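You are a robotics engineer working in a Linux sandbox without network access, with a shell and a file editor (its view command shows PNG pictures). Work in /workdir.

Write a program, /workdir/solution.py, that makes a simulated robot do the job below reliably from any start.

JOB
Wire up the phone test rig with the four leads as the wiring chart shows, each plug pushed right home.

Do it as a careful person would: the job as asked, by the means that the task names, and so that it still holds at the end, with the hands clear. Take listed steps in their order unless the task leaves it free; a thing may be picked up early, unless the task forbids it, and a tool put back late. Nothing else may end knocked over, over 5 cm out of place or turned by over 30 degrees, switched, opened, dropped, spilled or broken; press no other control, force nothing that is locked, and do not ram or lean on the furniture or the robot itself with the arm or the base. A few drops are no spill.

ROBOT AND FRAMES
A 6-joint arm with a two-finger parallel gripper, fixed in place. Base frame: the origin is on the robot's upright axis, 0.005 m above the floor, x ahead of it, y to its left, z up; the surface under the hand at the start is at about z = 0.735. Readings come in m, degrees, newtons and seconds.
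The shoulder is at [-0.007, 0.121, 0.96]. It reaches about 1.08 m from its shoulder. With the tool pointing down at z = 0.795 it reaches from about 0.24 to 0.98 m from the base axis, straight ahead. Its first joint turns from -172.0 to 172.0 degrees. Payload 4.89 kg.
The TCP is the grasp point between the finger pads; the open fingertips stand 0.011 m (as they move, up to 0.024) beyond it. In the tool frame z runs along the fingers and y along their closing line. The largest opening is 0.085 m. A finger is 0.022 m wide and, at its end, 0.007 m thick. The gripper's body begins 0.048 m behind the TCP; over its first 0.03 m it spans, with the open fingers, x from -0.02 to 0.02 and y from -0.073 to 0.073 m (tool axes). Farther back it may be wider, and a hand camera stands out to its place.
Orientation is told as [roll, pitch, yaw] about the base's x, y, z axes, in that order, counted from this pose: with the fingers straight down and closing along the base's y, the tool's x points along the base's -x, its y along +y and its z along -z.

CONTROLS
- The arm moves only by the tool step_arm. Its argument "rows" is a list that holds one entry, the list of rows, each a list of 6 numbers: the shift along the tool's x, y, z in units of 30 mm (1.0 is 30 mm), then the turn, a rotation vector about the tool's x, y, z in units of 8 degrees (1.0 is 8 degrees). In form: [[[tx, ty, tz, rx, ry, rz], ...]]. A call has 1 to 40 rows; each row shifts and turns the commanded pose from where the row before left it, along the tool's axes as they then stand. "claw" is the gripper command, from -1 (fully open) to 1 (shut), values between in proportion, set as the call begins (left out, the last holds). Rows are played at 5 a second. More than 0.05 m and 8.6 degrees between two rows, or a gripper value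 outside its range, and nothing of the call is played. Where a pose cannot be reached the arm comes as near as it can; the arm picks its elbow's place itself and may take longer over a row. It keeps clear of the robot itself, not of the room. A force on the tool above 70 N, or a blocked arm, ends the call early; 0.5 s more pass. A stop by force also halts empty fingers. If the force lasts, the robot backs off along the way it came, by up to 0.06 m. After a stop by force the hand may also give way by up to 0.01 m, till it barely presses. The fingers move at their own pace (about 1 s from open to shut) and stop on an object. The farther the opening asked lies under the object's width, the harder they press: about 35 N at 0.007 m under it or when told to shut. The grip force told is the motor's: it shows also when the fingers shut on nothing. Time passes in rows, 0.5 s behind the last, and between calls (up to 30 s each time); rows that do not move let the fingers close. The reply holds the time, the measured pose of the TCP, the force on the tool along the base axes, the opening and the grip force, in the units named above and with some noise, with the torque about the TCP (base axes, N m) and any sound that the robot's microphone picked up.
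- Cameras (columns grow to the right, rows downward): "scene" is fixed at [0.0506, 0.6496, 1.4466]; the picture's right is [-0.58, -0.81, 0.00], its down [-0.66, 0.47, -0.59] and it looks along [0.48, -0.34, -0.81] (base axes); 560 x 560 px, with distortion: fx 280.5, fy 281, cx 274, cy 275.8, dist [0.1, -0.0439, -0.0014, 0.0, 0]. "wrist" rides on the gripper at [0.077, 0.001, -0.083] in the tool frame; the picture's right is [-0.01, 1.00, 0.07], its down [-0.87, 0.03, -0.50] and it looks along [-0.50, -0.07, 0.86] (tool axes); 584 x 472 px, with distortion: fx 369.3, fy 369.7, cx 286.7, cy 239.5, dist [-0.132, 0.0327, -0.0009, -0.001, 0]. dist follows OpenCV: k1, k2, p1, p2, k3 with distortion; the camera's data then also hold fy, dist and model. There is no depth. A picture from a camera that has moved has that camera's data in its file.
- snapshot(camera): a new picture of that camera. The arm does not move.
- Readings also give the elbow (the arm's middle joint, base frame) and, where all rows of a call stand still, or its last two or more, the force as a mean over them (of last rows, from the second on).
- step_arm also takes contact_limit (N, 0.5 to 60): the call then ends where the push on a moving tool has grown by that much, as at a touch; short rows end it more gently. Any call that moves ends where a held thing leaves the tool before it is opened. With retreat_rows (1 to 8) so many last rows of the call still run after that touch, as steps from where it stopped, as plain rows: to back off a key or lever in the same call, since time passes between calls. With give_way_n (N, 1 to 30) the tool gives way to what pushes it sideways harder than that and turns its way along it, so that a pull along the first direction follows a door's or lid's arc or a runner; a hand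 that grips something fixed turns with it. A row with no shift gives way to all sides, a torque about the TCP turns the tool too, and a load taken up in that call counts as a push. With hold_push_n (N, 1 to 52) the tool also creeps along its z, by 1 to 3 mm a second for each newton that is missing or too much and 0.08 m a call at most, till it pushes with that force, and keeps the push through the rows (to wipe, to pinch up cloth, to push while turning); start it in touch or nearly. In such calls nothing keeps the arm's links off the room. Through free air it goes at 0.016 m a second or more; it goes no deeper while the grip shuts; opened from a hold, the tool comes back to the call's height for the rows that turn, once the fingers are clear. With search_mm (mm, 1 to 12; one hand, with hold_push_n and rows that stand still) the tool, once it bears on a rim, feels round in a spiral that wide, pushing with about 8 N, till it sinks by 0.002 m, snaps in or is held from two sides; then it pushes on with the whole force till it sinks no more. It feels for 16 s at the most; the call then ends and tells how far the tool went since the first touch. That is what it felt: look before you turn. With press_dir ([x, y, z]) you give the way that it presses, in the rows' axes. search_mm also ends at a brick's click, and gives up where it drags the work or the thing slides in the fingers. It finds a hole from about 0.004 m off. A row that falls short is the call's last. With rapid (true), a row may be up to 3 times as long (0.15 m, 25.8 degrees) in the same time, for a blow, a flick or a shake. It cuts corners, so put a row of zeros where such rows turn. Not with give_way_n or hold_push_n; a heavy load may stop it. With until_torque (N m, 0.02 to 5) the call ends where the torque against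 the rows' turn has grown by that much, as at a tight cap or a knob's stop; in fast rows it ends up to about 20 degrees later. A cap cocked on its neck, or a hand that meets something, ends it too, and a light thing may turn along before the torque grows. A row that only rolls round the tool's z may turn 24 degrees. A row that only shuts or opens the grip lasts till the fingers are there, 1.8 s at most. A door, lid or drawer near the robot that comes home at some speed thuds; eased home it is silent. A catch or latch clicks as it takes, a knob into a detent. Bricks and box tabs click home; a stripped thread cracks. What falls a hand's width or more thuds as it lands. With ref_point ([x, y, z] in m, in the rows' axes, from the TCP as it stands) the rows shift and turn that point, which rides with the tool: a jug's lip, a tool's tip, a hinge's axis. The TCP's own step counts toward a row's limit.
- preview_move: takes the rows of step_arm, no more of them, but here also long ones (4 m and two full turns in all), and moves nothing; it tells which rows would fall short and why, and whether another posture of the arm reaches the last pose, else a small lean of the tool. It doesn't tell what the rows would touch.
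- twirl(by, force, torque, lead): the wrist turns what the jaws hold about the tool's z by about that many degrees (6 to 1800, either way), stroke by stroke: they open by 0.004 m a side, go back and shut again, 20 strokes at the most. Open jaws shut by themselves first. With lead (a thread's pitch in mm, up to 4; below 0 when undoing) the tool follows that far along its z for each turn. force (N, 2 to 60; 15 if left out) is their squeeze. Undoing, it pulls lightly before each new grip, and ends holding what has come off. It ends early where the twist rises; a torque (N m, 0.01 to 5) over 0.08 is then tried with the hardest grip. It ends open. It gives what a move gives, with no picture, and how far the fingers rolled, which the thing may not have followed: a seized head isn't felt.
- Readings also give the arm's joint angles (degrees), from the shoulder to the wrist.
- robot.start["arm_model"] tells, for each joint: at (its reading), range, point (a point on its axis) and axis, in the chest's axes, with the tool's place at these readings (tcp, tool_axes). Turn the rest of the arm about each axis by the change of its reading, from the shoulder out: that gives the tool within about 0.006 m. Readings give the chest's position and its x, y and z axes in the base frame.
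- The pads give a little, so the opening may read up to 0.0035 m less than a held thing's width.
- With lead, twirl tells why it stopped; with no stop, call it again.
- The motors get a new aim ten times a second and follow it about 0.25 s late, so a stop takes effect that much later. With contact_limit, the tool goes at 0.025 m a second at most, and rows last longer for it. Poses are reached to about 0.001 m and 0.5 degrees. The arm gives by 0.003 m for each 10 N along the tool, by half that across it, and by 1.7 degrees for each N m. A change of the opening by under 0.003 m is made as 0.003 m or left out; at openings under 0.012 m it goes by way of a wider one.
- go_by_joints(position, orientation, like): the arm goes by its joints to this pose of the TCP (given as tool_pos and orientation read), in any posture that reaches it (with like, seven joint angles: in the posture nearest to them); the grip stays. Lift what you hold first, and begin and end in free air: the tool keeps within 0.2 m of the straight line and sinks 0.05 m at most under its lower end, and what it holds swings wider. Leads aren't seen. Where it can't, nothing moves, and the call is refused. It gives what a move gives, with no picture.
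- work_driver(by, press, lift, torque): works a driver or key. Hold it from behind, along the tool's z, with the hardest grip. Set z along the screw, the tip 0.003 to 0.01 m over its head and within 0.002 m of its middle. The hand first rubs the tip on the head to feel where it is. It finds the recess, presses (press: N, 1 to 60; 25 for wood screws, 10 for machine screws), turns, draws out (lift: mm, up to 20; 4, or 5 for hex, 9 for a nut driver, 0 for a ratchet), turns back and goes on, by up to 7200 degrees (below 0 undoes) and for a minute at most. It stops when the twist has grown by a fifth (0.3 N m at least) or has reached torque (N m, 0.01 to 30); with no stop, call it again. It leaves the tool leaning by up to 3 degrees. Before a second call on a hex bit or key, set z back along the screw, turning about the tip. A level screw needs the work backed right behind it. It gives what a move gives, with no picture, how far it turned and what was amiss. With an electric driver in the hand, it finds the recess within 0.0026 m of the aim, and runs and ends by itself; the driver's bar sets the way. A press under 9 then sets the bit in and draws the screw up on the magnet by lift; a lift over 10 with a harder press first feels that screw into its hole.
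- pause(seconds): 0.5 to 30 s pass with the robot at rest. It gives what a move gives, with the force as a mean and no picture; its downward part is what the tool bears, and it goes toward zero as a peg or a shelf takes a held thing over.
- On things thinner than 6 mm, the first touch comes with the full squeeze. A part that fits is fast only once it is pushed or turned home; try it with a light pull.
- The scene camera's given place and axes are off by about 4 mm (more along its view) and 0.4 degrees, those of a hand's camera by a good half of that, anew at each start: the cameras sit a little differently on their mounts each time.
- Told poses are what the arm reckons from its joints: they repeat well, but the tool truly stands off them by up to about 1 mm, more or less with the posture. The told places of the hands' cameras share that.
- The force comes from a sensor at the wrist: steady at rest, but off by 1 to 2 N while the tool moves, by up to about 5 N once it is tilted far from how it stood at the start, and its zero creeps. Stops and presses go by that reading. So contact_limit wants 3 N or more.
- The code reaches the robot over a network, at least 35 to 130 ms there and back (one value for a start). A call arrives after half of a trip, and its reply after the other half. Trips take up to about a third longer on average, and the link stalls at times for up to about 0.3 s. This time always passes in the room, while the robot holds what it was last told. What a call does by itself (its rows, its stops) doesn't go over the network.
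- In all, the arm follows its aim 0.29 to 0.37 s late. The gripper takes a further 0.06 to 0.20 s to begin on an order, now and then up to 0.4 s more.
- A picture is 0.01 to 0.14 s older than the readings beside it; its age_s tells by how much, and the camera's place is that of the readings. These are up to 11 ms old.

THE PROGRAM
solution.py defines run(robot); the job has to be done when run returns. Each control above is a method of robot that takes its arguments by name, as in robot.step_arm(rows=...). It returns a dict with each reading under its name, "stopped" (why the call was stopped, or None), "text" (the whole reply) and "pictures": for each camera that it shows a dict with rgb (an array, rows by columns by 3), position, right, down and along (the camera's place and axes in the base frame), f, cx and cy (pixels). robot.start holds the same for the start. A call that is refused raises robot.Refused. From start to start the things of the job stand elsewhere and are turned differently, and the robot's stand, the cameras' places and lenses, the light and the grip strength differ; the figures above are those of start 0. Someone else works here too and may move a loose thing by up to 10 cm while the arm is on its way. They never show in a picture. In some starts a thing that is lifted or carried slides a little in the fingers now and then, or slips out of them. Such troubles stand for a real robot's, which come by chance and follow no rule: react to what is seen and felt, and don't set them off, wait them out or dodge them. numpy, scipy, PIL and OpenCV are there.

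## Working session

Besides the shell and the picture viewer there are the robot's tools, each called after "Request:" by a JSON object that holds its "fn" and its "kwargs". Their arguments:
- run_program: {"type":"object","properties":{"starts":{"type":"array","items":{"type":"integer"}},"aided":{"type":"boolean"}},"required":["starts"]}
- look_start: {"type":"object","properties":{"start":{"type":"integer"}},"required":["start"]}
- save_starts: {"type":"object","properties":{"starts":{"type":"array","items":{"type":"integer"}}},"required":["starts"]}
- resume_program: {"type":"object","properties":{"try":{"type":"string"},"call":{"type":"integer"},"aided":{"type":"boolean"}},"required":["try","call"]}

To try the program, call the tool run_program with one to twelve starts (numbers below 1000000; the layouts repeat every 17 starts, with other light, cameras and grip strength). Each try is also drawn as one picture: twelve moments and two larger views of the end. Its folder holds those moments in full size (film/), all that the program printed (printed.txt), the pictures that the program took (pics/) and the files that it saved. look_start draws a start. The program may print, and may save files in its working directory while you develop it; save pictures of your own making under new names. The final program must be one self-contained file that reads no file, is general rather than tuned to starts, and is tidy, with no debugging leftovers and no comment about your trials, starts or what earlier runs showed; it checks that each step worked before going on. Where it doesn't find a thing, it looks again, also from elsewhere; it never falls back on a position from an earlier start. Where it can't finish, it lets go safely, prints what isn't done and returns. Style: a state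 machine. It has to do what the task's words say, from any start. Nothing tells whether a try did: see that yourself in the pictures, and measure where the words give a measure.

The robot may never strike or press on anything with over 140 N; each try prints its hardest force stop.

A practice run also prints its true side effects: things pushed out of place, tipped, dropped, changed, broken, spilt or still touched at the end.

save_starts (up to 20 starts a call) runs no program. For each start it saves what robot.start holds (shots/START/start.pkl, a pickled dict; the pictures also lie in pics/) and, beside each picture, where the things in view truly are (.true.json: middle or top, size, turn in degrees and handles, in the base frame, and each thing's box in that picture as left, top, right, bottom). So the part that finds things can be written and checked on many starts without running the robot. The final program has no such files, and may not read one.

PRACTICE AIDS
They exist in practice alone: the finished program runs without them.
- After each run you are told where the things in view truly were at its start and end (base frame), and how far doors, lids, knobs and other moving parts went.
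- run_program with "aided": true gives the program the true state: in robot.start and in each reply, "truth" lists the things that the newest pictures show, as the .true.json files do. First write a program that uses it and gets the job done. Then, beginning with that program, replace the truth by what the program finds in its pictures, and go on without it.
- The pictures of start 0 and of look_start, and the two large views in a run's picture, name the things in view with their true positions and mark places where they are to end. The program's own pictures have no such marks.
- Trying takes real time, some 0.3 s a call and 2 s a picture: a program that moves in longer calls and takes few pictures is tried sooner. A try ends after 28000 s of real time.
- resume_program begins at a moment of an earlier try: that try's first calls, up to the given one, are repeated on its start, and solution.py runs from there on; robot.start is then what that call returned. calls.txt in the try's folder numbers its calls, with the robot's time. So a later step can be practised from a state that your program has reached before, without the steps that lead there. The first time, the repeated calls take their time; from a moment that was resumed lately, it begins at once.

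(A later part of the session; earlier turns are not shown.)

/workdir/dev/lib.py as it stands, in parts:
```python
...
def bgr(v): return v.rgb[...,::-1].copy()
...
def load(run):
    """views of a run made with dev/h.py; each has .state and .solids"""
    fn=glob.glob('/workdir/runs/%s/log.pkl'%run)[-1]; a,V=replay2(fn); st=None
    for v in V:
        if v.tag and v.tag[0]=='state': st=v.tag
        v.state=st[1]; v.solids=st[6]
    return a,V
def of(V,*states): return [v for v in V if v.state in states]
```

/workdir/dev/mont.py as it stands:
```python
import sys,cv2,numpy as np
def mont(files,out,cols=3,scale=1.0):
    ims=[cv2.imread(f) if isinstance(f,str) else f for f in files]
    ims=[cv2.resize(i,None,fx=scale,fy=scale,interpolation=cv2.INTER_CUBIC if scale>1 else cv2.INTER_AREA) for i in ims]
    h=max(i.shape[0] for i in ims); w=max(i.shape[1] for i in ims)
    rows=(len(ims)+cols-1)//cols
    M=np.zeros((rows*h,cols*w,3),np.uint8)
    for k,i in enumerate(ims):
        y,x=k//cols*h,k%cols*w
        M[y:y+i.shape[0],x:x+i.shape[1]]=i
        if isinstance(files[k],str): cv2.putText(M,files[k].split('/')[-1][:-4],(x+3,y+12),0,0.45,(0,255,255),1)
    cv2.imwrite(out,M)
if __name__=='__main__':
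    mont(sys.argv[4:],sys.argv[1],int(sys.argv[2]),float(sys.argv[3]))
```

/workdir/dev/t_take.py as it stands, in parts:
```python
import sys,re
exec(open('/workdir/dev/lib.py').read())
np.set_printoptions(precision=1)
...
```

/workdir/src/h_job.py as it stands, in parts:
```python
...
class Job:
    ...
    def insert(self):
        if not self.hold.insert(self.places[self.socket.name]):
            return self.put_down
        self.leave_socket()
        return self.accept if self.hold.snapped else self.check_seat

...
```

```bash
cd /workdir && for r in 29 24; do echo == $r; grep -E "push|caught|seat|grip" runs/023_start$r/out.txt | sed -n '/barrel/,$p' | cut -c4-210 | sed 's/array//g' | grep -v "^seat" | head -${N:-27} | tail -n +$([ $r = 24 ] && echo 9 || echo 1); done
```

```text
== 29
push barrel False off [-0.2  0.5] d 4.5 | -3.0:-0 -0.1:-0 1.7:-0 2.1:2 2.6:5 3.2:8 3.9:11 4.4:13 4.4:17 4.5:-0
caught True [([ 5. ,  1.3, -2.6]), ([-4.7,  1.2, -2.6]), ([-0.8,  0.1, -2.1])]
push barrel False off [-0.1  0.4] d 9.8 | 4.3:-0 4.4:9 4.5:15 4.5:17 5.5:19 5.6:25 6.3:26 6.4:30 6.3:33 6.4:38 6.4:42 9.8:39 9.9:42 9.8:46 9.8:-1*
gap 0.0115 grip 71.6 carry [-2.9  0.  -3.1]
push barrel False off [0.3 0.3] d 4.9 | -3.1:-0 -0.3:-0 1.4:-0 1.7:1 2.2:5 3.6:7 3.8:12 4.7:14 4.8:15 4.8:20 4.9:0
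caught True [([ 5.1,  1.9, -5.3]), ([-4.3,  2. , -4.7]), ([-0.8, -0. , -2.5])]
push barrel False off [0.3 0.4] d 7.0 | 4.9:0 4.9:10 4.9:13 5.0:18 4.9:21 5.2:24 6.7:25 6.8:30 6.8:34 6.9:39 6.9:42 7.0:45 7.0:48 7.0:-1
push barrel False off [ 0.2 -0.2] d 7.0 | 6.9:-0 6.8:8 6.9:12 6.9:17 6.6:20 6.7:26 6.8:30 6.7:33 6.7:36 6.8:42 7.1:46 7.0:0
push barrel False off [-0.  -0.1] d 7.8 | 7.4:-1 7.4:9 7.4:12 7.4:18 7.4:20 7.4:27 7.5:30 7.6:34 7.6:39 7.7:43 7.7:46 7.8:-0
push barrel False off [ 0.3 -0.1] d 8.2 | 7.7:-0 7.8:9 7.7:12 7.7:18 7.8:20 7.8:24 8.0:30 8.0:34 8.1:39 8.1:43 8.2:46 8.2:-0
push barrel False off [ 0.2 -0.1] d 8.5 | 7.9:-0 8.0:9 8.0:15 8.0:18 8.1:21 8.1:27 8.3:31 8.3:34 8.3:39 8.3:43 8.4:46 8.5:-2
gap 0.0141 grip 72.1 carry_hanging [-2.7 -0.   1.6]
push slim False off [ 0.3 -0.6] d 2.9 | -2.5:-0 -0.4:3 0.4:4 0.9:9 1.2:11 2.8:12 2.8:15 2.8:18 2.9:0
caught True [([ 5.7,  2.2, -3.5]), ([-4.1,  1. , -2. ]), ([-0.1,  0.1, -2.5])]
push slim True off [ 0.1 -0.1] d 6.3 | 2.9:-0 2.9:10 2.9:15 3.0:19 3.0:22 6.3:17* 6.4:21 6.3:1
gap 0.0181 grip 71.8 carry [-2.9  0.  -3. ]
push wide False off [ 0.2 -0.9] d 4.2 | -3.2:-0 -0.2:-0 1.0:1 2.2:4 2.8:5 2.8:10 4.2:10 4.2:13 4.2:17 4.2:0
caught True [([ 3.5,  0.8, -2.9]), ([-5.4,  1.8, -2. ]), ([-0.3,  0.2, -2.5])]
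push wide True off [ 0.4 -0.8] d 9.9 | 4.3:-0 4.2:7 4.3:13 4.3:17 7.6:17 9.9:10* 9.8:13 9.8:19 9.9:1
gap 0.0101 grip 71.4 carry_hanging [-2.9 -0.  -3. ]
push jack False off [-0.   0.2] d 8.8 | -2.8:-0 0.1:-0 1.0:-0 2.6:2 3.2:5 3.8:7 3.8:10 7.0:8 7.0:10 7.8:13 7.9:15 8.8:19 8.8:0
caught True [([ 5.7,  2. , -3.7]), ([-3.6,  0.7, -2. ]), ([-0. , -0.3, -2.2])]
push jack True off [ 0.4 -0.2] d 13.5 | 8.8:0 8.8:9 8.8:12 8.9:18 8.9:22 8.9:25 8.9:30 9.0:34 11.9:34 13.5:28* 13.5:1
gap 0.0105 grip 71.4 carry [-3.4 -0.   0.3]
push jack False off [0.8 1. ] d -0.6 | -3.0:0 -0.7:2 -0.8:7 -0.7:10 -0.7:16 -0.6:20 -0.6:0
caught False [([0.6, 0.5, 0.5]), ([0.5, 0.7, 0.5]), ([ 0.6, -0.2,  0.4])]
push jack False off [-0.5  0.4] d 7.1 | -2.9:-0 0.4:0 0.8:2 2.5:3 2.8:6 3.6:8 5.5:9 5.4:10 7.0:13 7.0:17 7.1:1
== 24
push jack False off [-0.  -0.3] d 9.2 | -2.7:1 0.4:1 1.7:1 2.5:1 3.3:4 3.9:7 4.4:9 5.2:12 8.2:9 8.2:10 8.7:13 9.1:19 9.2:1
caught True [([ 5.7, -0. , -4.5]), ([-3.4,  0.8, -3.1]), ([-0.7, -1. , -3.5])]
push jack False off [-0.2 -0.5] d 10.5 | 8.9:1 8.9:10 8.9:13 9.3:19 9.4:23 9.6:26 9.8:28 10.0:32 10.5:38 10.6:41 10.6:46 10.6:49 10.5:-0
push jack True off [-0.  -0.1] d 15.1 | 9.3:0 9.3:11 9.4:14 9.4:17 9.8:22 10.1:25 10.5:28 10.8:31 15.0:23* 15.1:1
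gap 0.0099 grip 50.0 carry [-3.3  0.  -1.2]
push jack False off [0.1 0.2] d 8.6 | -2.9:1 0.1:1 1.1:1 2.5:3 3.1:6 3.5:8 4.4:11 7.1:8 7.4:11 7.7:14 8.0:16 8.6:20 8.6:1
caught True [([ 6.3,  0.6, -4. ]), ([-2.7,  0.4, -3.3]), ([-0.2, -1.1, -3.4])]
push jack True off [0.5 0.2] d 13.7 | 8.5:1 8.6:11 8.6:14 8.6:19 8.6:23 9.2:27 9.5:31 9.6:35 9.6:39 13.7:31* 13.7:3
gap 0.0179 grip 50.1 carry [-3.  -0.  -2.6]
push wide False off [ 0.2 -0.1] d 1.3 | -3.2:0 -0.7:0 0.1:3 0.7:6 1.1:9 1.8:12 2.3:16 2.5:19 1.3:4
caught False [([ 2.9, -3.3, -2. ]), ([-1. , -4.9, -1.5]), ([ 2.5, -3.9, -1.7])]
push wide False off [0. 2.] d 0.6 | -3.3:1 -0.6:4 -0.1:7 0.1:9 0.5:12 1.4:16 1.6:20 0.6:5
caught True [([ 3.9, -5.3, -1.8]), ([-1.8, -4.7, -1.4]), ([ 1.5, -6.7, -1.2])]
push wide False off [-0.1  1.5] d 3.3 | -0.4:7 0.7:12 1.2:15 1.5:20 1.7:26 2.4:25 2.5:30 3.0:33 3.2:38 3.3:41 3.5:46 3.6:49 3.8:53 3.3:3
push wide False off [-0.   0.9] d 15.9 | 2.2:-0 4.7:0 6.6:1 8.4:0 9.5:0 11.1:0 12.8:0 14.1:0 15.2:0 16.0:4 16.1:8 16.1:14 16.0:18 16.0:21 16.0:27 16.0:30 16.0:36 16.1:40 16.2:45 15.9:2
gap 0.0179 grip 49.4 carry [-3.7  0.  -2.6]
push wide False off [-0.3  1. ] d 0.6 | -3.2:1 -0.8:3 0.0:5 0.7:8 0.8:10 1.2:13 1.8:19 0.6:4
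caught True [([ 3.7, -5. , -1.2]), ([-1.7, -4.1, -0.6]), ([ 1.8, -5.8, -0.4])]
push wide False off [-0.   0.9] d 5.7 | 0.0:6 0.9:11 1.5:15 1.6:19 1.7:22 2.7:22 2.8:28 3.2:31 3.5:35 3.6:39 4.3:43 4.3:48 4.4:51 4.5:56 5.7:-4
```

```bash
cd /workdir && python3 - <<'E'
exec(open('/workdir/dev/lib.py').read())
a,V=load('023_start24'); ims=[]
for v in of(V,'carry','insert','check_seat'):
    if 377<v.call<550:
        im=bgr(v); cv2.putText(im,'%d %s'%(v.call,v.state),(3,24),0,0.9,(0,255,255),2); ims.append(im)
mont(ims,'v/a.png',4,0.8)
E
grep -E "held|push wide" runs/023_start24/out.txt | tail -10 | cut -c1-200 | grep -E "held|True"
```

```text
   held [-2.2 -0.  -1.8] lean 7.8 ag 0.65 err[-1.3  0.5 -0.8  0.4  8.5]
   held [-3.2 -0.  -2.4] lean 12.3 ag 0.81 err[-1.1 -0.5 -1.2 -0.5  5. ]
   push wide True off [ 0.  -0.3] d 8.9 | 7.1:0 7.1:7 7.1:12 7.1:16 7.2:22 7.3:25 7.2:28 8.6:31* 8.9:1
   held [-2.2 -0.  -1.6] lean 13.5 ag 0.63 err[-1.5  0.2 -0.7  0.2  3.9]
```

View /workdir/v/a.png

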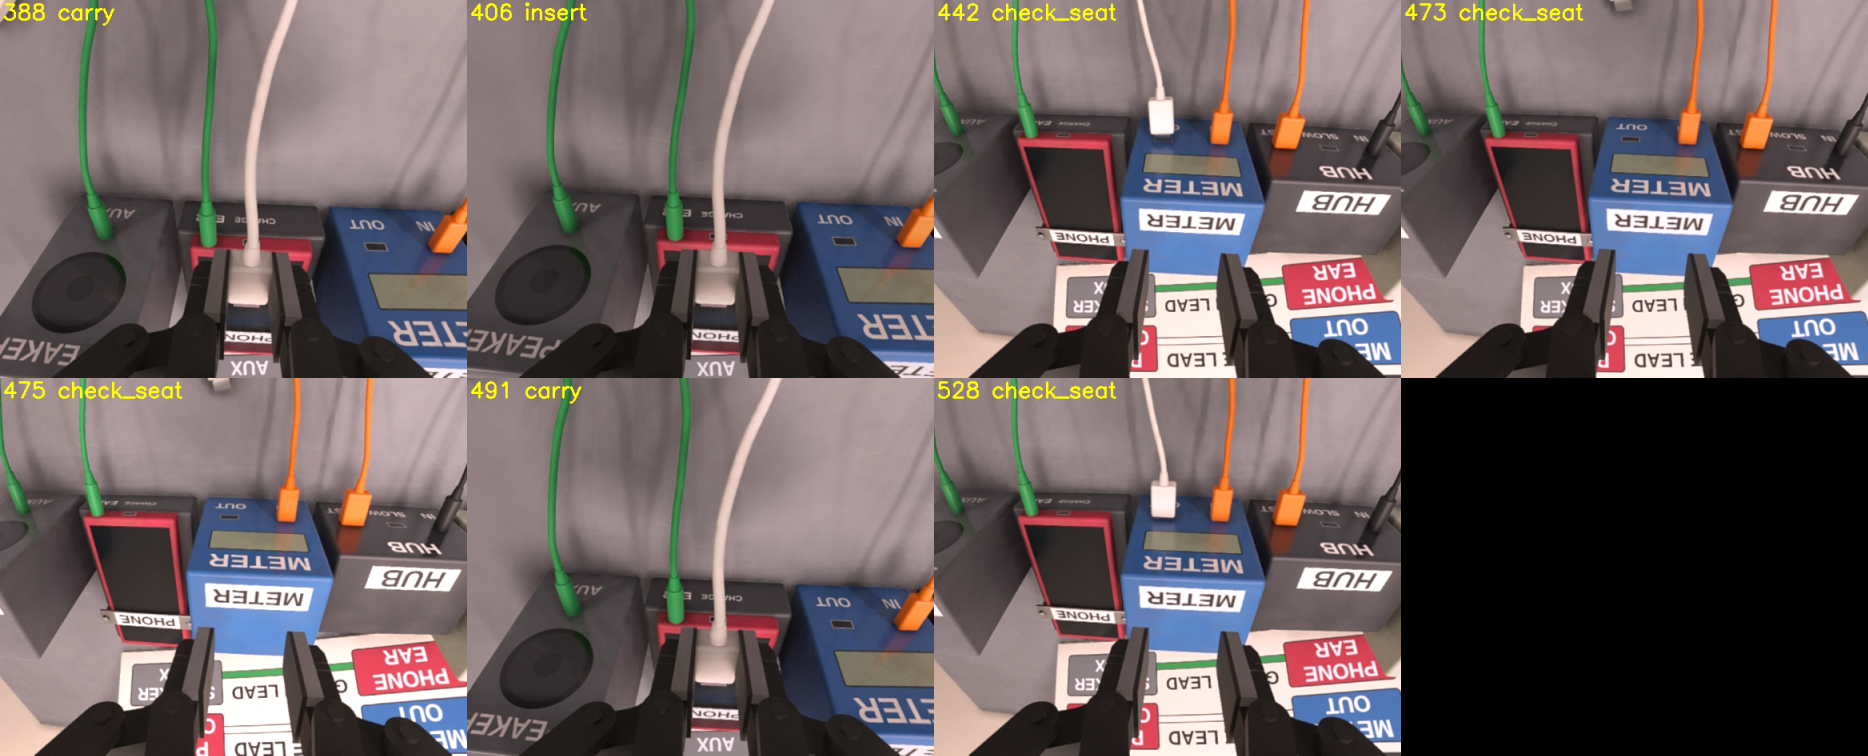

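```bash
cd /workdir && wc -l src/*.py && ls dev runs 2>/dev/null | head -80
```

```text
  383 src/a_core.py
  125 src/b_rig.py
  105 src/c_sockets.py
  114 src/d_chart.py
  331 src/e_leads.py
  177 src/f_room.py
  118 src/g_hold.py
  507 src/h_job.py
 1860 total
dev:
base.py
ed.py
exp.py
h.py
lib.py
mk_resume.py
mont.py
o.sh
rec.py
s.py
show.py
t0.py
t_ba.py
t_ch.py
t_ch2.py
t_det.py
t_hand.py
t_held.py
t_mos.py
t_plan.py
t_rig.py
t_seat.py
t_so2.py
t_sock.py
t_sv.py
t_take.py
vis.py
x1.py
x2.py
x3.py
x4.py
x5.py
x6.py
xlib.py
xr.py

runs:
002_start0
003_start0
005_start0
005_start1
005_start2
005_start3
005_start4
005_start5
005_start6
005_start7
005_start8
006_start10
006_start11
006_start12
006_start13
006_start14
006_start15
006_start16
006_start9
007_start6
008_start3
009_start14
009_start3
009_start6
009_start7
010_start14
010_start3
010_start6
011_start3
012_start10
012_start9
013_start7
014_start0
014_start1
014_start2
015_start0
016_start0
016_start11
016_start13
016_start2
016_start3
016_start4
```

```bash
cd /workdir && cat src/g_hold.py
```

```text
# ---------------------------------------------------------------- a plug in the hand

HELD_SPREAD = np.array([0.002, 0.0005, 0.0012, 0.5, 5.0, 0.5])
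SEATED_SPREAD = np.array([0.004, 0.001, 0.0005, 0.5, 1.5, 1.5])
FIRM_PUSH, HARD_PUSH = 17.0, 45.0
PROBES = np.array([(0, 0, 0), (0, 0, 0), (0, 0, -2), (0, 0, 2), (2, 0, 0), (-2, 0, 0), (0, 0, -4), (0, 0, 4)]) / 1000


def seat_frame(place, gap=0.0):
    """The frame of a plug whose body stands this far off the socket at that place."""
    return Frame(place - [0, BODY_HALF + gap, 0], turn(90))


class Hold:
    """A plug between the fingers. `hand` is the hand's pose in the plug's frame."""

    def __init__(self, arm, plug):
        self.arm, self.colour, self.kind = arm, plug.colour, plug.kind
        self.hand = self.squared(Frame(plug.frame.origin, turn(plug.frame.heading, plug.frame.pitch)), arm.tool)
        self.snapped = False

    @staticmethod
    def squared(frame, tool):
        hand = Pose.of(frame.inverse() @ tool)
        return Pose(hand.tip * [1, 0, 1], 0.0, hand.lean)

    @property
    def is_firm(self):
        return abs(self.arm.gap - self.kind.width) < 0.0015

    @property
    def is_rolled(self):
        """Whether a flat plug is held by its broad sides or across its corners."""
        kind = self.kind
        fits = kind.thickness - 0.001 < self.arm.gap < np.hypot(kind.width, kind.thickness) + 0.0005
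        return fits and not kind.round and not self.is_firm

    def frame(self, tool):
        return tool @ self.hand.tool().inverse()

    def pose_at(self, place, depth):
        """The hand's pose with the pin this deep in the socket at that place."""
        return Pose(seat_frame(place, self.kind.pin_length - depth).out(self.hand.tip), 90.0, self.hand.lean)

    def depth(self, place):
        return self.frame(self.arm.tool).out([BODY_HALF + self.kind.pin_length, 0, 0])[1] - place[1]

    def backdrop_pose(self, place):
        """A pose where the plug stands out: a white one against the phone's screen, others against the table."""
        pose = self.pose_at(place + 0.01 * UP, -0.095)
        if self.colour != "white":
            return pose
        plug = self.frame(pose.tool()).origin
        ray = plug - pose.tool().out(self.arm.mount.origin)
        return pose.shifted(PHONE_SCREEN + 0.045 * ray / ray[2] - plug)

    def look(self, spread=HELD_SPREAD):
        """Sees whether the plug has slid or tilted between the fingers."""
        view = self.arm.look()
        between = ~view.silhouette([view.tool.out(solid) for solid in gripper_solids(self.kind.width - 0.002)])
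        expected = self.frame(view.tool)
        fits = [fit_plug([view], [between], self.colour, self.kind, expected, spread, np.array([x, 0, x, 0, pitch, 0]))
                for x in (0, -1.2, 1.2) for pitch in (0, -2, 2)]
        ends = np.array([[-0.02, 0, 0], [0.02, 0, 0]])
        frame, agreement = max(fits, key=lambda fit: fit[1] - 15 * np.linalg.norm(fit[0].out(ends) - expected.out(ends)))
        if agreement > 0.45:
            self.hand = self.squared(frame, view.tool)
        return agreement

    def push(self, limit):
        """Pushes the plug on, following the socket's sideways guidance, till it bears; then eases off."""
        arm = self.arm
        arm.move(rest=3)
        start, free_force, aside = arm.pose, arm.force, np.zeros(3)
        for ahead in np.arange(0.003, self.kind.pin_length + 0.024, 0.0015):
            moved = arm.move(start.shifted(aside + [0, ahead, 0]), step=0.001, rest=2)
            force, gone = arm.force - free_force, Pose.of(arm.tool).tip[1] - start.tip[1]
            self.snapped |= "snap" in str(arm.reply.get("heard"))
            if not moved or -force[1] > (FIRM_PUSH if self.snapped else limit) or gone > self.kind.pin_length + 0.008:
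                break
            aside = np.clip(aside + 0.00015 * force * [1, 0, 1], -0.003, 0.003)
        arm.move(start.shifted(aside + [0, gone, 0]), step=0.002, rest=1)

    def is_caught(self):
        """Whether the pin is in a hole: it then resists being moved to either side."""
        middle, forces = self.arm.pose, []
        for side in (-1, 1, 0):
            self.arm.move(middle.shifted([side * 0.002, -0.0005 * abs(side), 0]), step=0.002, rest=3)
            forces.append(self.arm.force[0])
        return forces[0] - forces[1] > 5.0

    def insert(self, place):
        """Pushes the plug in, trying right around the place if it lands on the rim; False if it never enters."""
        arm = self.arm
        for probe in PROBES:
            before = self.pose_at(place, -0.018).at_height(arm.pose.tip[2])
            arm.travel(before.shifted([arm.pose.tip[0] - place[0], 0, 0]), before, self.pose_at(place, -0.012), step=0.01)
            for gap in (0.005, 0.003):
                arm.travel(self.pose_at(place + probe, -gap), step=0.004, rest=1)
            self.push(FIRM_PUSH)
            if self.snapped:
                return True
            if self.is_caught():
                self.push(HARD_PUSH)
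                return True
            depth = self.depth(place)
            arm.travel(arm.pose.shifted([0, -max(depth, 0) - 0.012, 0]), step=0.004)
            if not self.is_firm:
                break
            if abs(depth) < 0.007:
                self.hand = self.hand.shifted([depth, 0, 0])
            backdrop = self.backdrop_pose(place)
            arm.travel(*(arm.pose.shifted((backdrop.tip - arm.pose.tip) * axes) for axes in (UP, [1, 0, 1])),
                       backdrop, step=0.015)
            self.look(HELD_SPREAD * [0.2, 1, 2, 1, 1, 1])
        return False
```

```bash
cd /workdir && sed -n 1,330p src/h_job.py
```

```text
# ---------------------------------------------------------------- the job

OVERVIEW = Pose(np.array([0.21, -0.16, 0.29]), 90, 8)
CHART_VIEWS = [Pose(np.array(tip), heading, 36) for tip, heading in (
    ((0.06, -0.08, 0.33), 80), ((0.36, -0.08, 0.33), 100), ((0.21, 0.0, 0.33), 90), ((0.0, 0.0, 0.33), 90))]
SOCKET_VIEWS = [Pose(np.array([u, -0.06, 0.05]), heading, lean) for u, heading, lean in (
    (0.38, 90, 30), (0.34, 115, 25), (0.28, 65, 25), (0.22, 90, 36),
    (0.22, 90, 12), (0.14, 115, 25), (0.08, 65, 25), (0.035, 90, 30))]
FRONT_VIEW = Pose(np.array([0.21, -0.11, 0.31]), 90, -8)
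ROUND_VIEWS = [Pose(np.array([u, v, 0.32]), heading, lean) for u, v, heading, lean in (
    (-0.15, -0.04, 90, -6), (0.0, 0.12, 0, 0), (0.44, 0.11, 180, 0), (0.56, -0.05, 90, -3))]
CARRY_HEIGHT, HANGING_HEIGHT = 0.07, 0.49
SEAT_PLAY = 0.0018         # a plug that is home seems to stand off by less than this
MOST_TRIES, MOST_STEPS = 16, 500

Plan = namedtuple("Plan", "cost lead plug grasp pinch hanging")


class Lead:
    """One row of the chart, and what is known of that lead."""

    def __init__(self, colour, sockets):
        self.colour = colour
        self.sockets = [SOCKETS[name] for name in sockets]
        self.empty = list(self.sockets)
        self.loose = []
        self.tries = 0
        self.fumbles = 0           # tries at the second plug
        self.restarts = 0

    @property
    def is_begun(self):
        return len(self.empty) == 1

    def other(self, plug):
        return next((other for other in self.loose if other is not plug), None)

    def partner(self, socket):
        return self.sockets[socket is self.sockets[0]]

    def side(self, socket):
        """1 if the lead's other socket is to the right of this one, else -1."""
        return np.sign(self.partner(socket).u - socket.u)

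    def passes(self, socket):
        """Whether this lead has to be carried past a socket on the way to its own."""
        return any((plug.frame.origin[0] - socket.u) * (self.sockets[0].u - socket.u) < 0 for plug in self.loose)

    def socket_for(self, plug):
        """The socket that takes this plug; of two alike, the one that leaves the lead uncrossed."""
        fitting = [socket for socket in self.empty if socket.kind == plug.kind]
        other = self.other(plug)
        return fitting[-1 if other and plug.frame.into(other.frame.origin)[1] > 0 else 0]


def behind_rig(point):
    return bool(point[1] > 0.05 and RIG_BOXES[0][0][0] < point[0] < RIG_BOXES[-1][1][0])


class Job:
    """The state machine: each state is a method that returns the next one."""

    def __init__(self, robot):
        self.arm = Arm(robot)
        self.room = Room(self.arm)
        self.places = {}           # of the sockets, by name
        self.finger_view, self.socket_views = None, []
        self.leads = []
        self.sights = []           # of the table since it was last touched
        self.inspected, self.false_places = [], []
        self.surveys = 0
        self.plan = self.hold = self.socket = None
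        self.gripping = False

    @property
    def lead(self):
        """The lead that is being worked on."""
        return next(lead for lead in self.leads if self.socket in lead.sockets)

    def run(self):
        state = self.find_rig
        for _ in range(MOST_STEPS):
            try:
                state = state()
            except (Stopped, self.arm.robot.Refused):
                state = self.recover if self.leads else None
            if state is None:
                break
        self.report()

    # ---- learning the place

    def find_rig(self):
        """Finds the rig in the first pictures, or else by looking around, and confirms it from above."""
        arm = self.arm
        base, first = arm.world, arm.pose.at_height(max(arm.pose.tip[2], ROUGH_TABLE_Z + 0.3))
        for bearing in (None, 0, 45, -45):
            if bearing is not None:
                arm.world = base
                arm.travel(first, Pose(0.55 * unit(bearing), bearing, 10).at_height(first.tip[2] + 0.05))
            rig, score = find_rig([arm.look(), arm.scene_view()])
            if score > 0.55:
                arm.world = rig
                arm.travel(arm.pose.at_height(0.3), OVERVIEW, opening=FULL_OPENING)
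                view = arm.look()
                rig, score = Likeness(rig_looks(), [view]).refine(base)
                if score > 0.65:
                    arm.world = arm.world @ rig
                    self.sights = [self.room.sight(arm.place(view))]
                    return self.feel_table
        arm.world = base
        print("The rig wasn't found.")
        return None

    def feel_table(self):
        """Finds the table's height by touching a bare spot of it."""
        arm = self.arm
        spots = np.array([[u, -0.09, 0] for u in (0.2, 0.16, 0.24, 0.12, 0.28, 0.08, 0.32)])
        spot = spots[crowding_at(self.room, self.sights, spots, EDGE_CHANNELS).argmin()]
        arm.travel(Pose(spot + 0.03 * UP, 90), opening=0.024, rest=1)
        self.finger_view = arm.look()
        height = arm.feel_down(0.06)
        if height is None:
            print("The table wasn't felt.")
            return None
        arm.world = arm.world @ Frame(height * UP, np.eye(3))
        arm.travel(arm.pose.at_height(0.06), step=0.015)
        return self.measure_sockets

    def measure_sockets(self):
        """Looks at the sockets from close by, and fits the rig and the camera's mounting to them."""
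        arm = self.arm
        for may_lack, shift in enumerate(([0, 0, 0], [0.015, -0.01, 0.01], [-0.015, -0.02, 0], [0, 0.01, 0])):
            self.socket_views, seen = [], 0
            for pose in SOCKET_VIEWS:
                arm.travel(pose.shifted(shift), opening=FULL_OPENING, rest=1)
                self.socket_views.append(arm.look())
            for _ in range(3):
                fit = fit_sockets([arm.place(view) for view in self.socket_views], arm.place(self.finger_view))
                if fit:
                    rig, mount_error, self.places, seen = fit
                    arm.world, arm.mount_error = arm.world @ rig, arm.mount_error @ mount_error
            if seen >= len(SOCKETS) - may_lack:      # one that doesn't show is placed by its neighbours
                return self.read_chart
        print("The sockets weren't found.")
        return None

    def read_chart(self):
        """Reads the wiring off the chart, from two places or more."""
        views = []
        for pose in CHART_VIEWS:
            self.room.go(pose, step=0.04)
            views.insert(0, self.arm.look())
            chart = len(views) > 1 and find_chart(views)
            wiring = chart and read_wiring(views, chart, self.socket_views)
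            if wiring:
                self.room.put("chart", chart.solid())
                self.leads, self.sights = [Lead(*row) for row in wiring], []
                return self.survey
        print("The chart couldn't be read.")
        return None

    # ---- choosing a plug

    def waiting(self):
        """The leads to look for next: one that is half plugged in comes before the others."""
        leads = [lead for lead in self.leads if lead.empty and lead.tries < MOST_TRIES]
        return [lead for lead in leads if lead.is_begun and lead.tries < MOST_TRIES // 2] or leads

    def survey(self):
        """Looks round the table till the loose plugs show clearly."""
        leads = self.waiting()
        if not leads:
            return self.check_all
        again = bool(self.sights)
        last_seen = [plug.frame.origin[0] for lead in leads for plug in lead.loose]
        way_round = -1 if last_seen and min(last_seen) > RIG_MIDDLE[0] else 1
        shift = 0.03 * unit(137 * self.surveys) * again
        self.surveys += 1
        self.inspected = []
        poses = [FRONT_VIEW] + ROUND_VIEWS[::way_round]
        for pose in poses:
            self.room.go(pose.shifted(shift), opening=FULL_OPENING, step=0.04)
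            self.sights.append(self.room.sight(self.arm.look()))
            for lead in leads:
                lead.loose = find_plugs(self.sights, lead.colour, [socket.kind for socket in lead.empty],
                                        pose is poses[-1], self.false_places)
            if not again and all(sum(plug.score > 0.7 for plug in lead.loose) == len(lead.empty) for lead in leads):
                break
        return self.choose

    def plans_for(self, lead, plug):
        """Ways to take a plug: straight to its socket, or else first to a free spot."""
        room, sights = self.room, self.sights
        cable = [frame.origin for end in lead.loose for frame in trace_cable(sights, end, LEAD_LENGTH / 2)]
        cable += [end.frame.origin for end in lead.loose]
        others = [other for other in self.leads if other is not lead and other.empty]
        covered = any((clutter_at(sights, np.array(cable), [other.colour]) > 0.6).any() for other in others)
        in_the_way = any(other.passes(socket) for other in others for socket in lead.sockets)
        cost = 6 * covered + 3 * in_the_way + 10 * max(0.65 - plug.score, 0) + lead.tries
        grasp = plug_grasp(room, sights, plug)
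        if grasp:
            other, socket = lead.other(plug), lead.socket_for(plug)
            trails = other and (other.frame.origin[0] - socket.u) * lead.side(socket) > 0 and plug_grasp(room, sights, other)
            hanging = not lead.is_begun and (not trails or any(map(behind_rig, cable)))
            distance = abs(plug.frame.origin[0] - RIG_MIDDLE[0]) + plug.frame.origin[1]
            tipping = plug.is_rolled * (5 if lead.is_begun else 16)
            yield Plan(cost + grasp.cost + 2 * hanging + 5 * distance + tipping, lead, plug, grasp, None, hanging)
        pinch = (not grasp or grasp.cost > 5) and plan_pinch(room, sights, plug)
        if pinch:
            yield Plan(cost + 9 + pinch.grasp.cost, lead, plug, None, pinch, False)

    def choose(self):
        """Picks the easiest plug; a half plugged lead whose other end gives too much trouble is begun anew."""
        leads = self.waiting()
        plans = [plan for lead in leads for plug in lead.loose for plan in self.plans_for(lead, plug)]
        self.plan = plan = min(plans, key=lambda plan: plan.cost, default=None)
        if plan and not any(plug is plan.plug for plug in self.inspected):
            return self.inspect
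        for lead in [plan.lead] if plan else leads:
            trouble = (plan.cost - lead.tries if plan else 12) + 4 * lead.fumbles
            lead.tries += 1 if plan else 2
            lead.fumbles += 1
            if lead.is_begun and trouble > 15:
                self.socket = lead.partner(lead.empty[0])
                return self.unplug
        if plan is None:
            self.sights = self.sights[-1:]
            return self.survey
        self.socket = plan.lead.socket_for(plan.plug)
        return self.take_plug if plan.grasp else self.shift_plug

    def inspect(self):
        """Looks at the chosen plug from close by; it may have been moved, or be no plug at all."""
        lead, plug = self.plan.lead, self.plan.plug
        sights = []
        for swing, tilt, distance in ((35, 25, 0.18), (0, 0, 0.19)):
            pose = self.room.viewpoint(plug.frame, plug.frame.heading + swing, tilt, distance)
            if pose is not None:
                self.room.go(pose, opening=CARRY_OPENING)
                sights.append(self.room.sight(self.arm.look()))
        seen = sights and look_again(sights, plug)
        if not seen:
            lead.tries += 1
            self.false_places.append(plug.frame.origin)
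            self.sights = sights
            return self.survey
        self.sights += sights
        lead.loose = [seen if other is plug else other for other in lead.loose]
        self.inspected.append(seen)
        return self.choose

    # ---- handling

    def close_on(self, grasp):
        """Lowers the fingers to just above the table and shuts them; False if they land on something or get nothing."""
        arm = self.arm
        self.room.tried.append(grasp.pose)
        arm.travel(grasp.pose.shifted(0.013 * UP), step=0.008, rest=1, opening=grasp.opening)
        height = arm.feel_down(0.02)
        if height is not None and height < 2 * CABLE_RADIUS:
            arm.move(grasp.pose.at_height(Pose.of(arm.tool).tip[2] + 0.0008))
            arm.grip(0)
            self.gripping = arm.gap > 0.0006
        return self.gripping

    def let_go(self, opening):
        """Opens the fingers and lifts them clear."""
        self.arm.grip(opening)
        self.gripping, self.sights = False, []
        self.arm.travel(self.arm.pose.shifted(0.04 * UP), step=0.012)
        self.arm.travel(self.arm.pose.at_height(max(0.16, self.arm.pose.tip[2])))

    def take_plug(self):
        """Takes the chosen plug off the table, after a last look from right above it."""
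        arm, plug, grasp = self.arm, self.plan.plug, self.plan.grasp
        self.room.go(grasp.pose.shifted(0.03 * UP), opening=grasp.opening, step=0.02)
        sight = self.room.sight(arm.look())
        there = refit([self.sights[-1], sight], plug)
        shift = (there.frame.origin - plug.frame.origin) * [1, 1, 0]
        unmoved = refit([sight], there).score > 0.5 * plug.score and np.linalg.norm(shift) < 0.005
        if unmoved and self.close_on(grasp._replace(pose=grasp.pose.shifted(shift))):
            self.hold = Hold(arm, there)
            if self.hold.is_firm:
                return self.carry_hanging if self.plan.hanging else self.carry
            if self.hold.is_rolled:
                return self.put_down
        self.let_go(grasp.opening)
        return self.survey

    def carry_hanging(self):
        """Lifts the whole lead over the boxes and lays it down in front of its sockets."""
        arm, lead = self.arm, self.lead
        side = lead.side(self.socket) * (-1 if lead.restarts == 2 else 1)      # upside down, it bends the other way
        spots = np.array([[self.socket.u + side * 0.1 + shift, -0.1, 0.003] for shift in np.arange(-0.1, 0.101, 0.01)])
        costs = self.crowding(spots) + 2 * np.abs(spots[:, 0] - spots[:, 0].mean())
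        end = self.hold.pose_at(np.array([spots[costs.argmin(), 0] - side * 0.12, 0, SOCKET_HEIGHT]), -0.045)
        curve = laying_curve(end, side)
        arm.travel(arm.pose.shifted(0.03 * UP), step=0.01)
        arm.travel(arm.pose.at_height(0.2), *(pose.at_height(HANGING_HEIGHT)._replace(lean=pose.lean + 20)
                                              for pose in (arm.pose, curve[0])), step=0.025)
        arm.travel(curve[0].shifted(0.04 * UP), step=0.02, rest=12)
        arm.travel(*curve)
        return self.carry

    def crowding(self, spots):
        """How near the other leads and the fixed things come to each of the spots."""
        others = [lead.colour for lead in self.leads if lead is not self.lead]
        return crowding_at(self.room, self.sights, spots, others)

    def landings(self, stretched):
        """Places in front of the rig where the held plug might be laid: u, v, heading and a cost for each.

        A half plugged lead lies best in a U towards its empty socket; drawn out, it loses its kinks and twist.
        """
        lead, here = self.lead, self.arm.pose.tip[0]
        anchor, side = lead.partner(self.socket).u, -lead.side(self.socket)
        if not lead.is_begun:
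            return [(u, v, 90, 2 * abs(u - here) - 3 * v) for u in np.arange(-0.13, 0.54, 0.01) for v in (-0.09, -0.12)]
        if stretched:
            headings = np.sign(here - anchor) * np.arange(55, 76, 5) - 90
            ends = [(anchor + length * unit(heading)[0], length * unit(heading)[1] - 0.036, heading, -5 * length)
                    for heading in headings for length in np.arange(0.24, 0.301, 0.01)]
            return [end for end in ends if end[1] > -0.185]
        return [(anchor + gap, v, 90 - 330 * gap, 2 * abs(anchor + gap - self.socket.u) - 3 * v)
                for gap in side * np.arange(0.045, 0.19, 0.01) for v in (-0.09, -0.12)]

    def landing(self, hand, stretched=False):
        """The pose that lays the held plug where it can be taken well; `hand` is the hand's pose in its frame."""
        places = np.array(self.landings(stretched))
```

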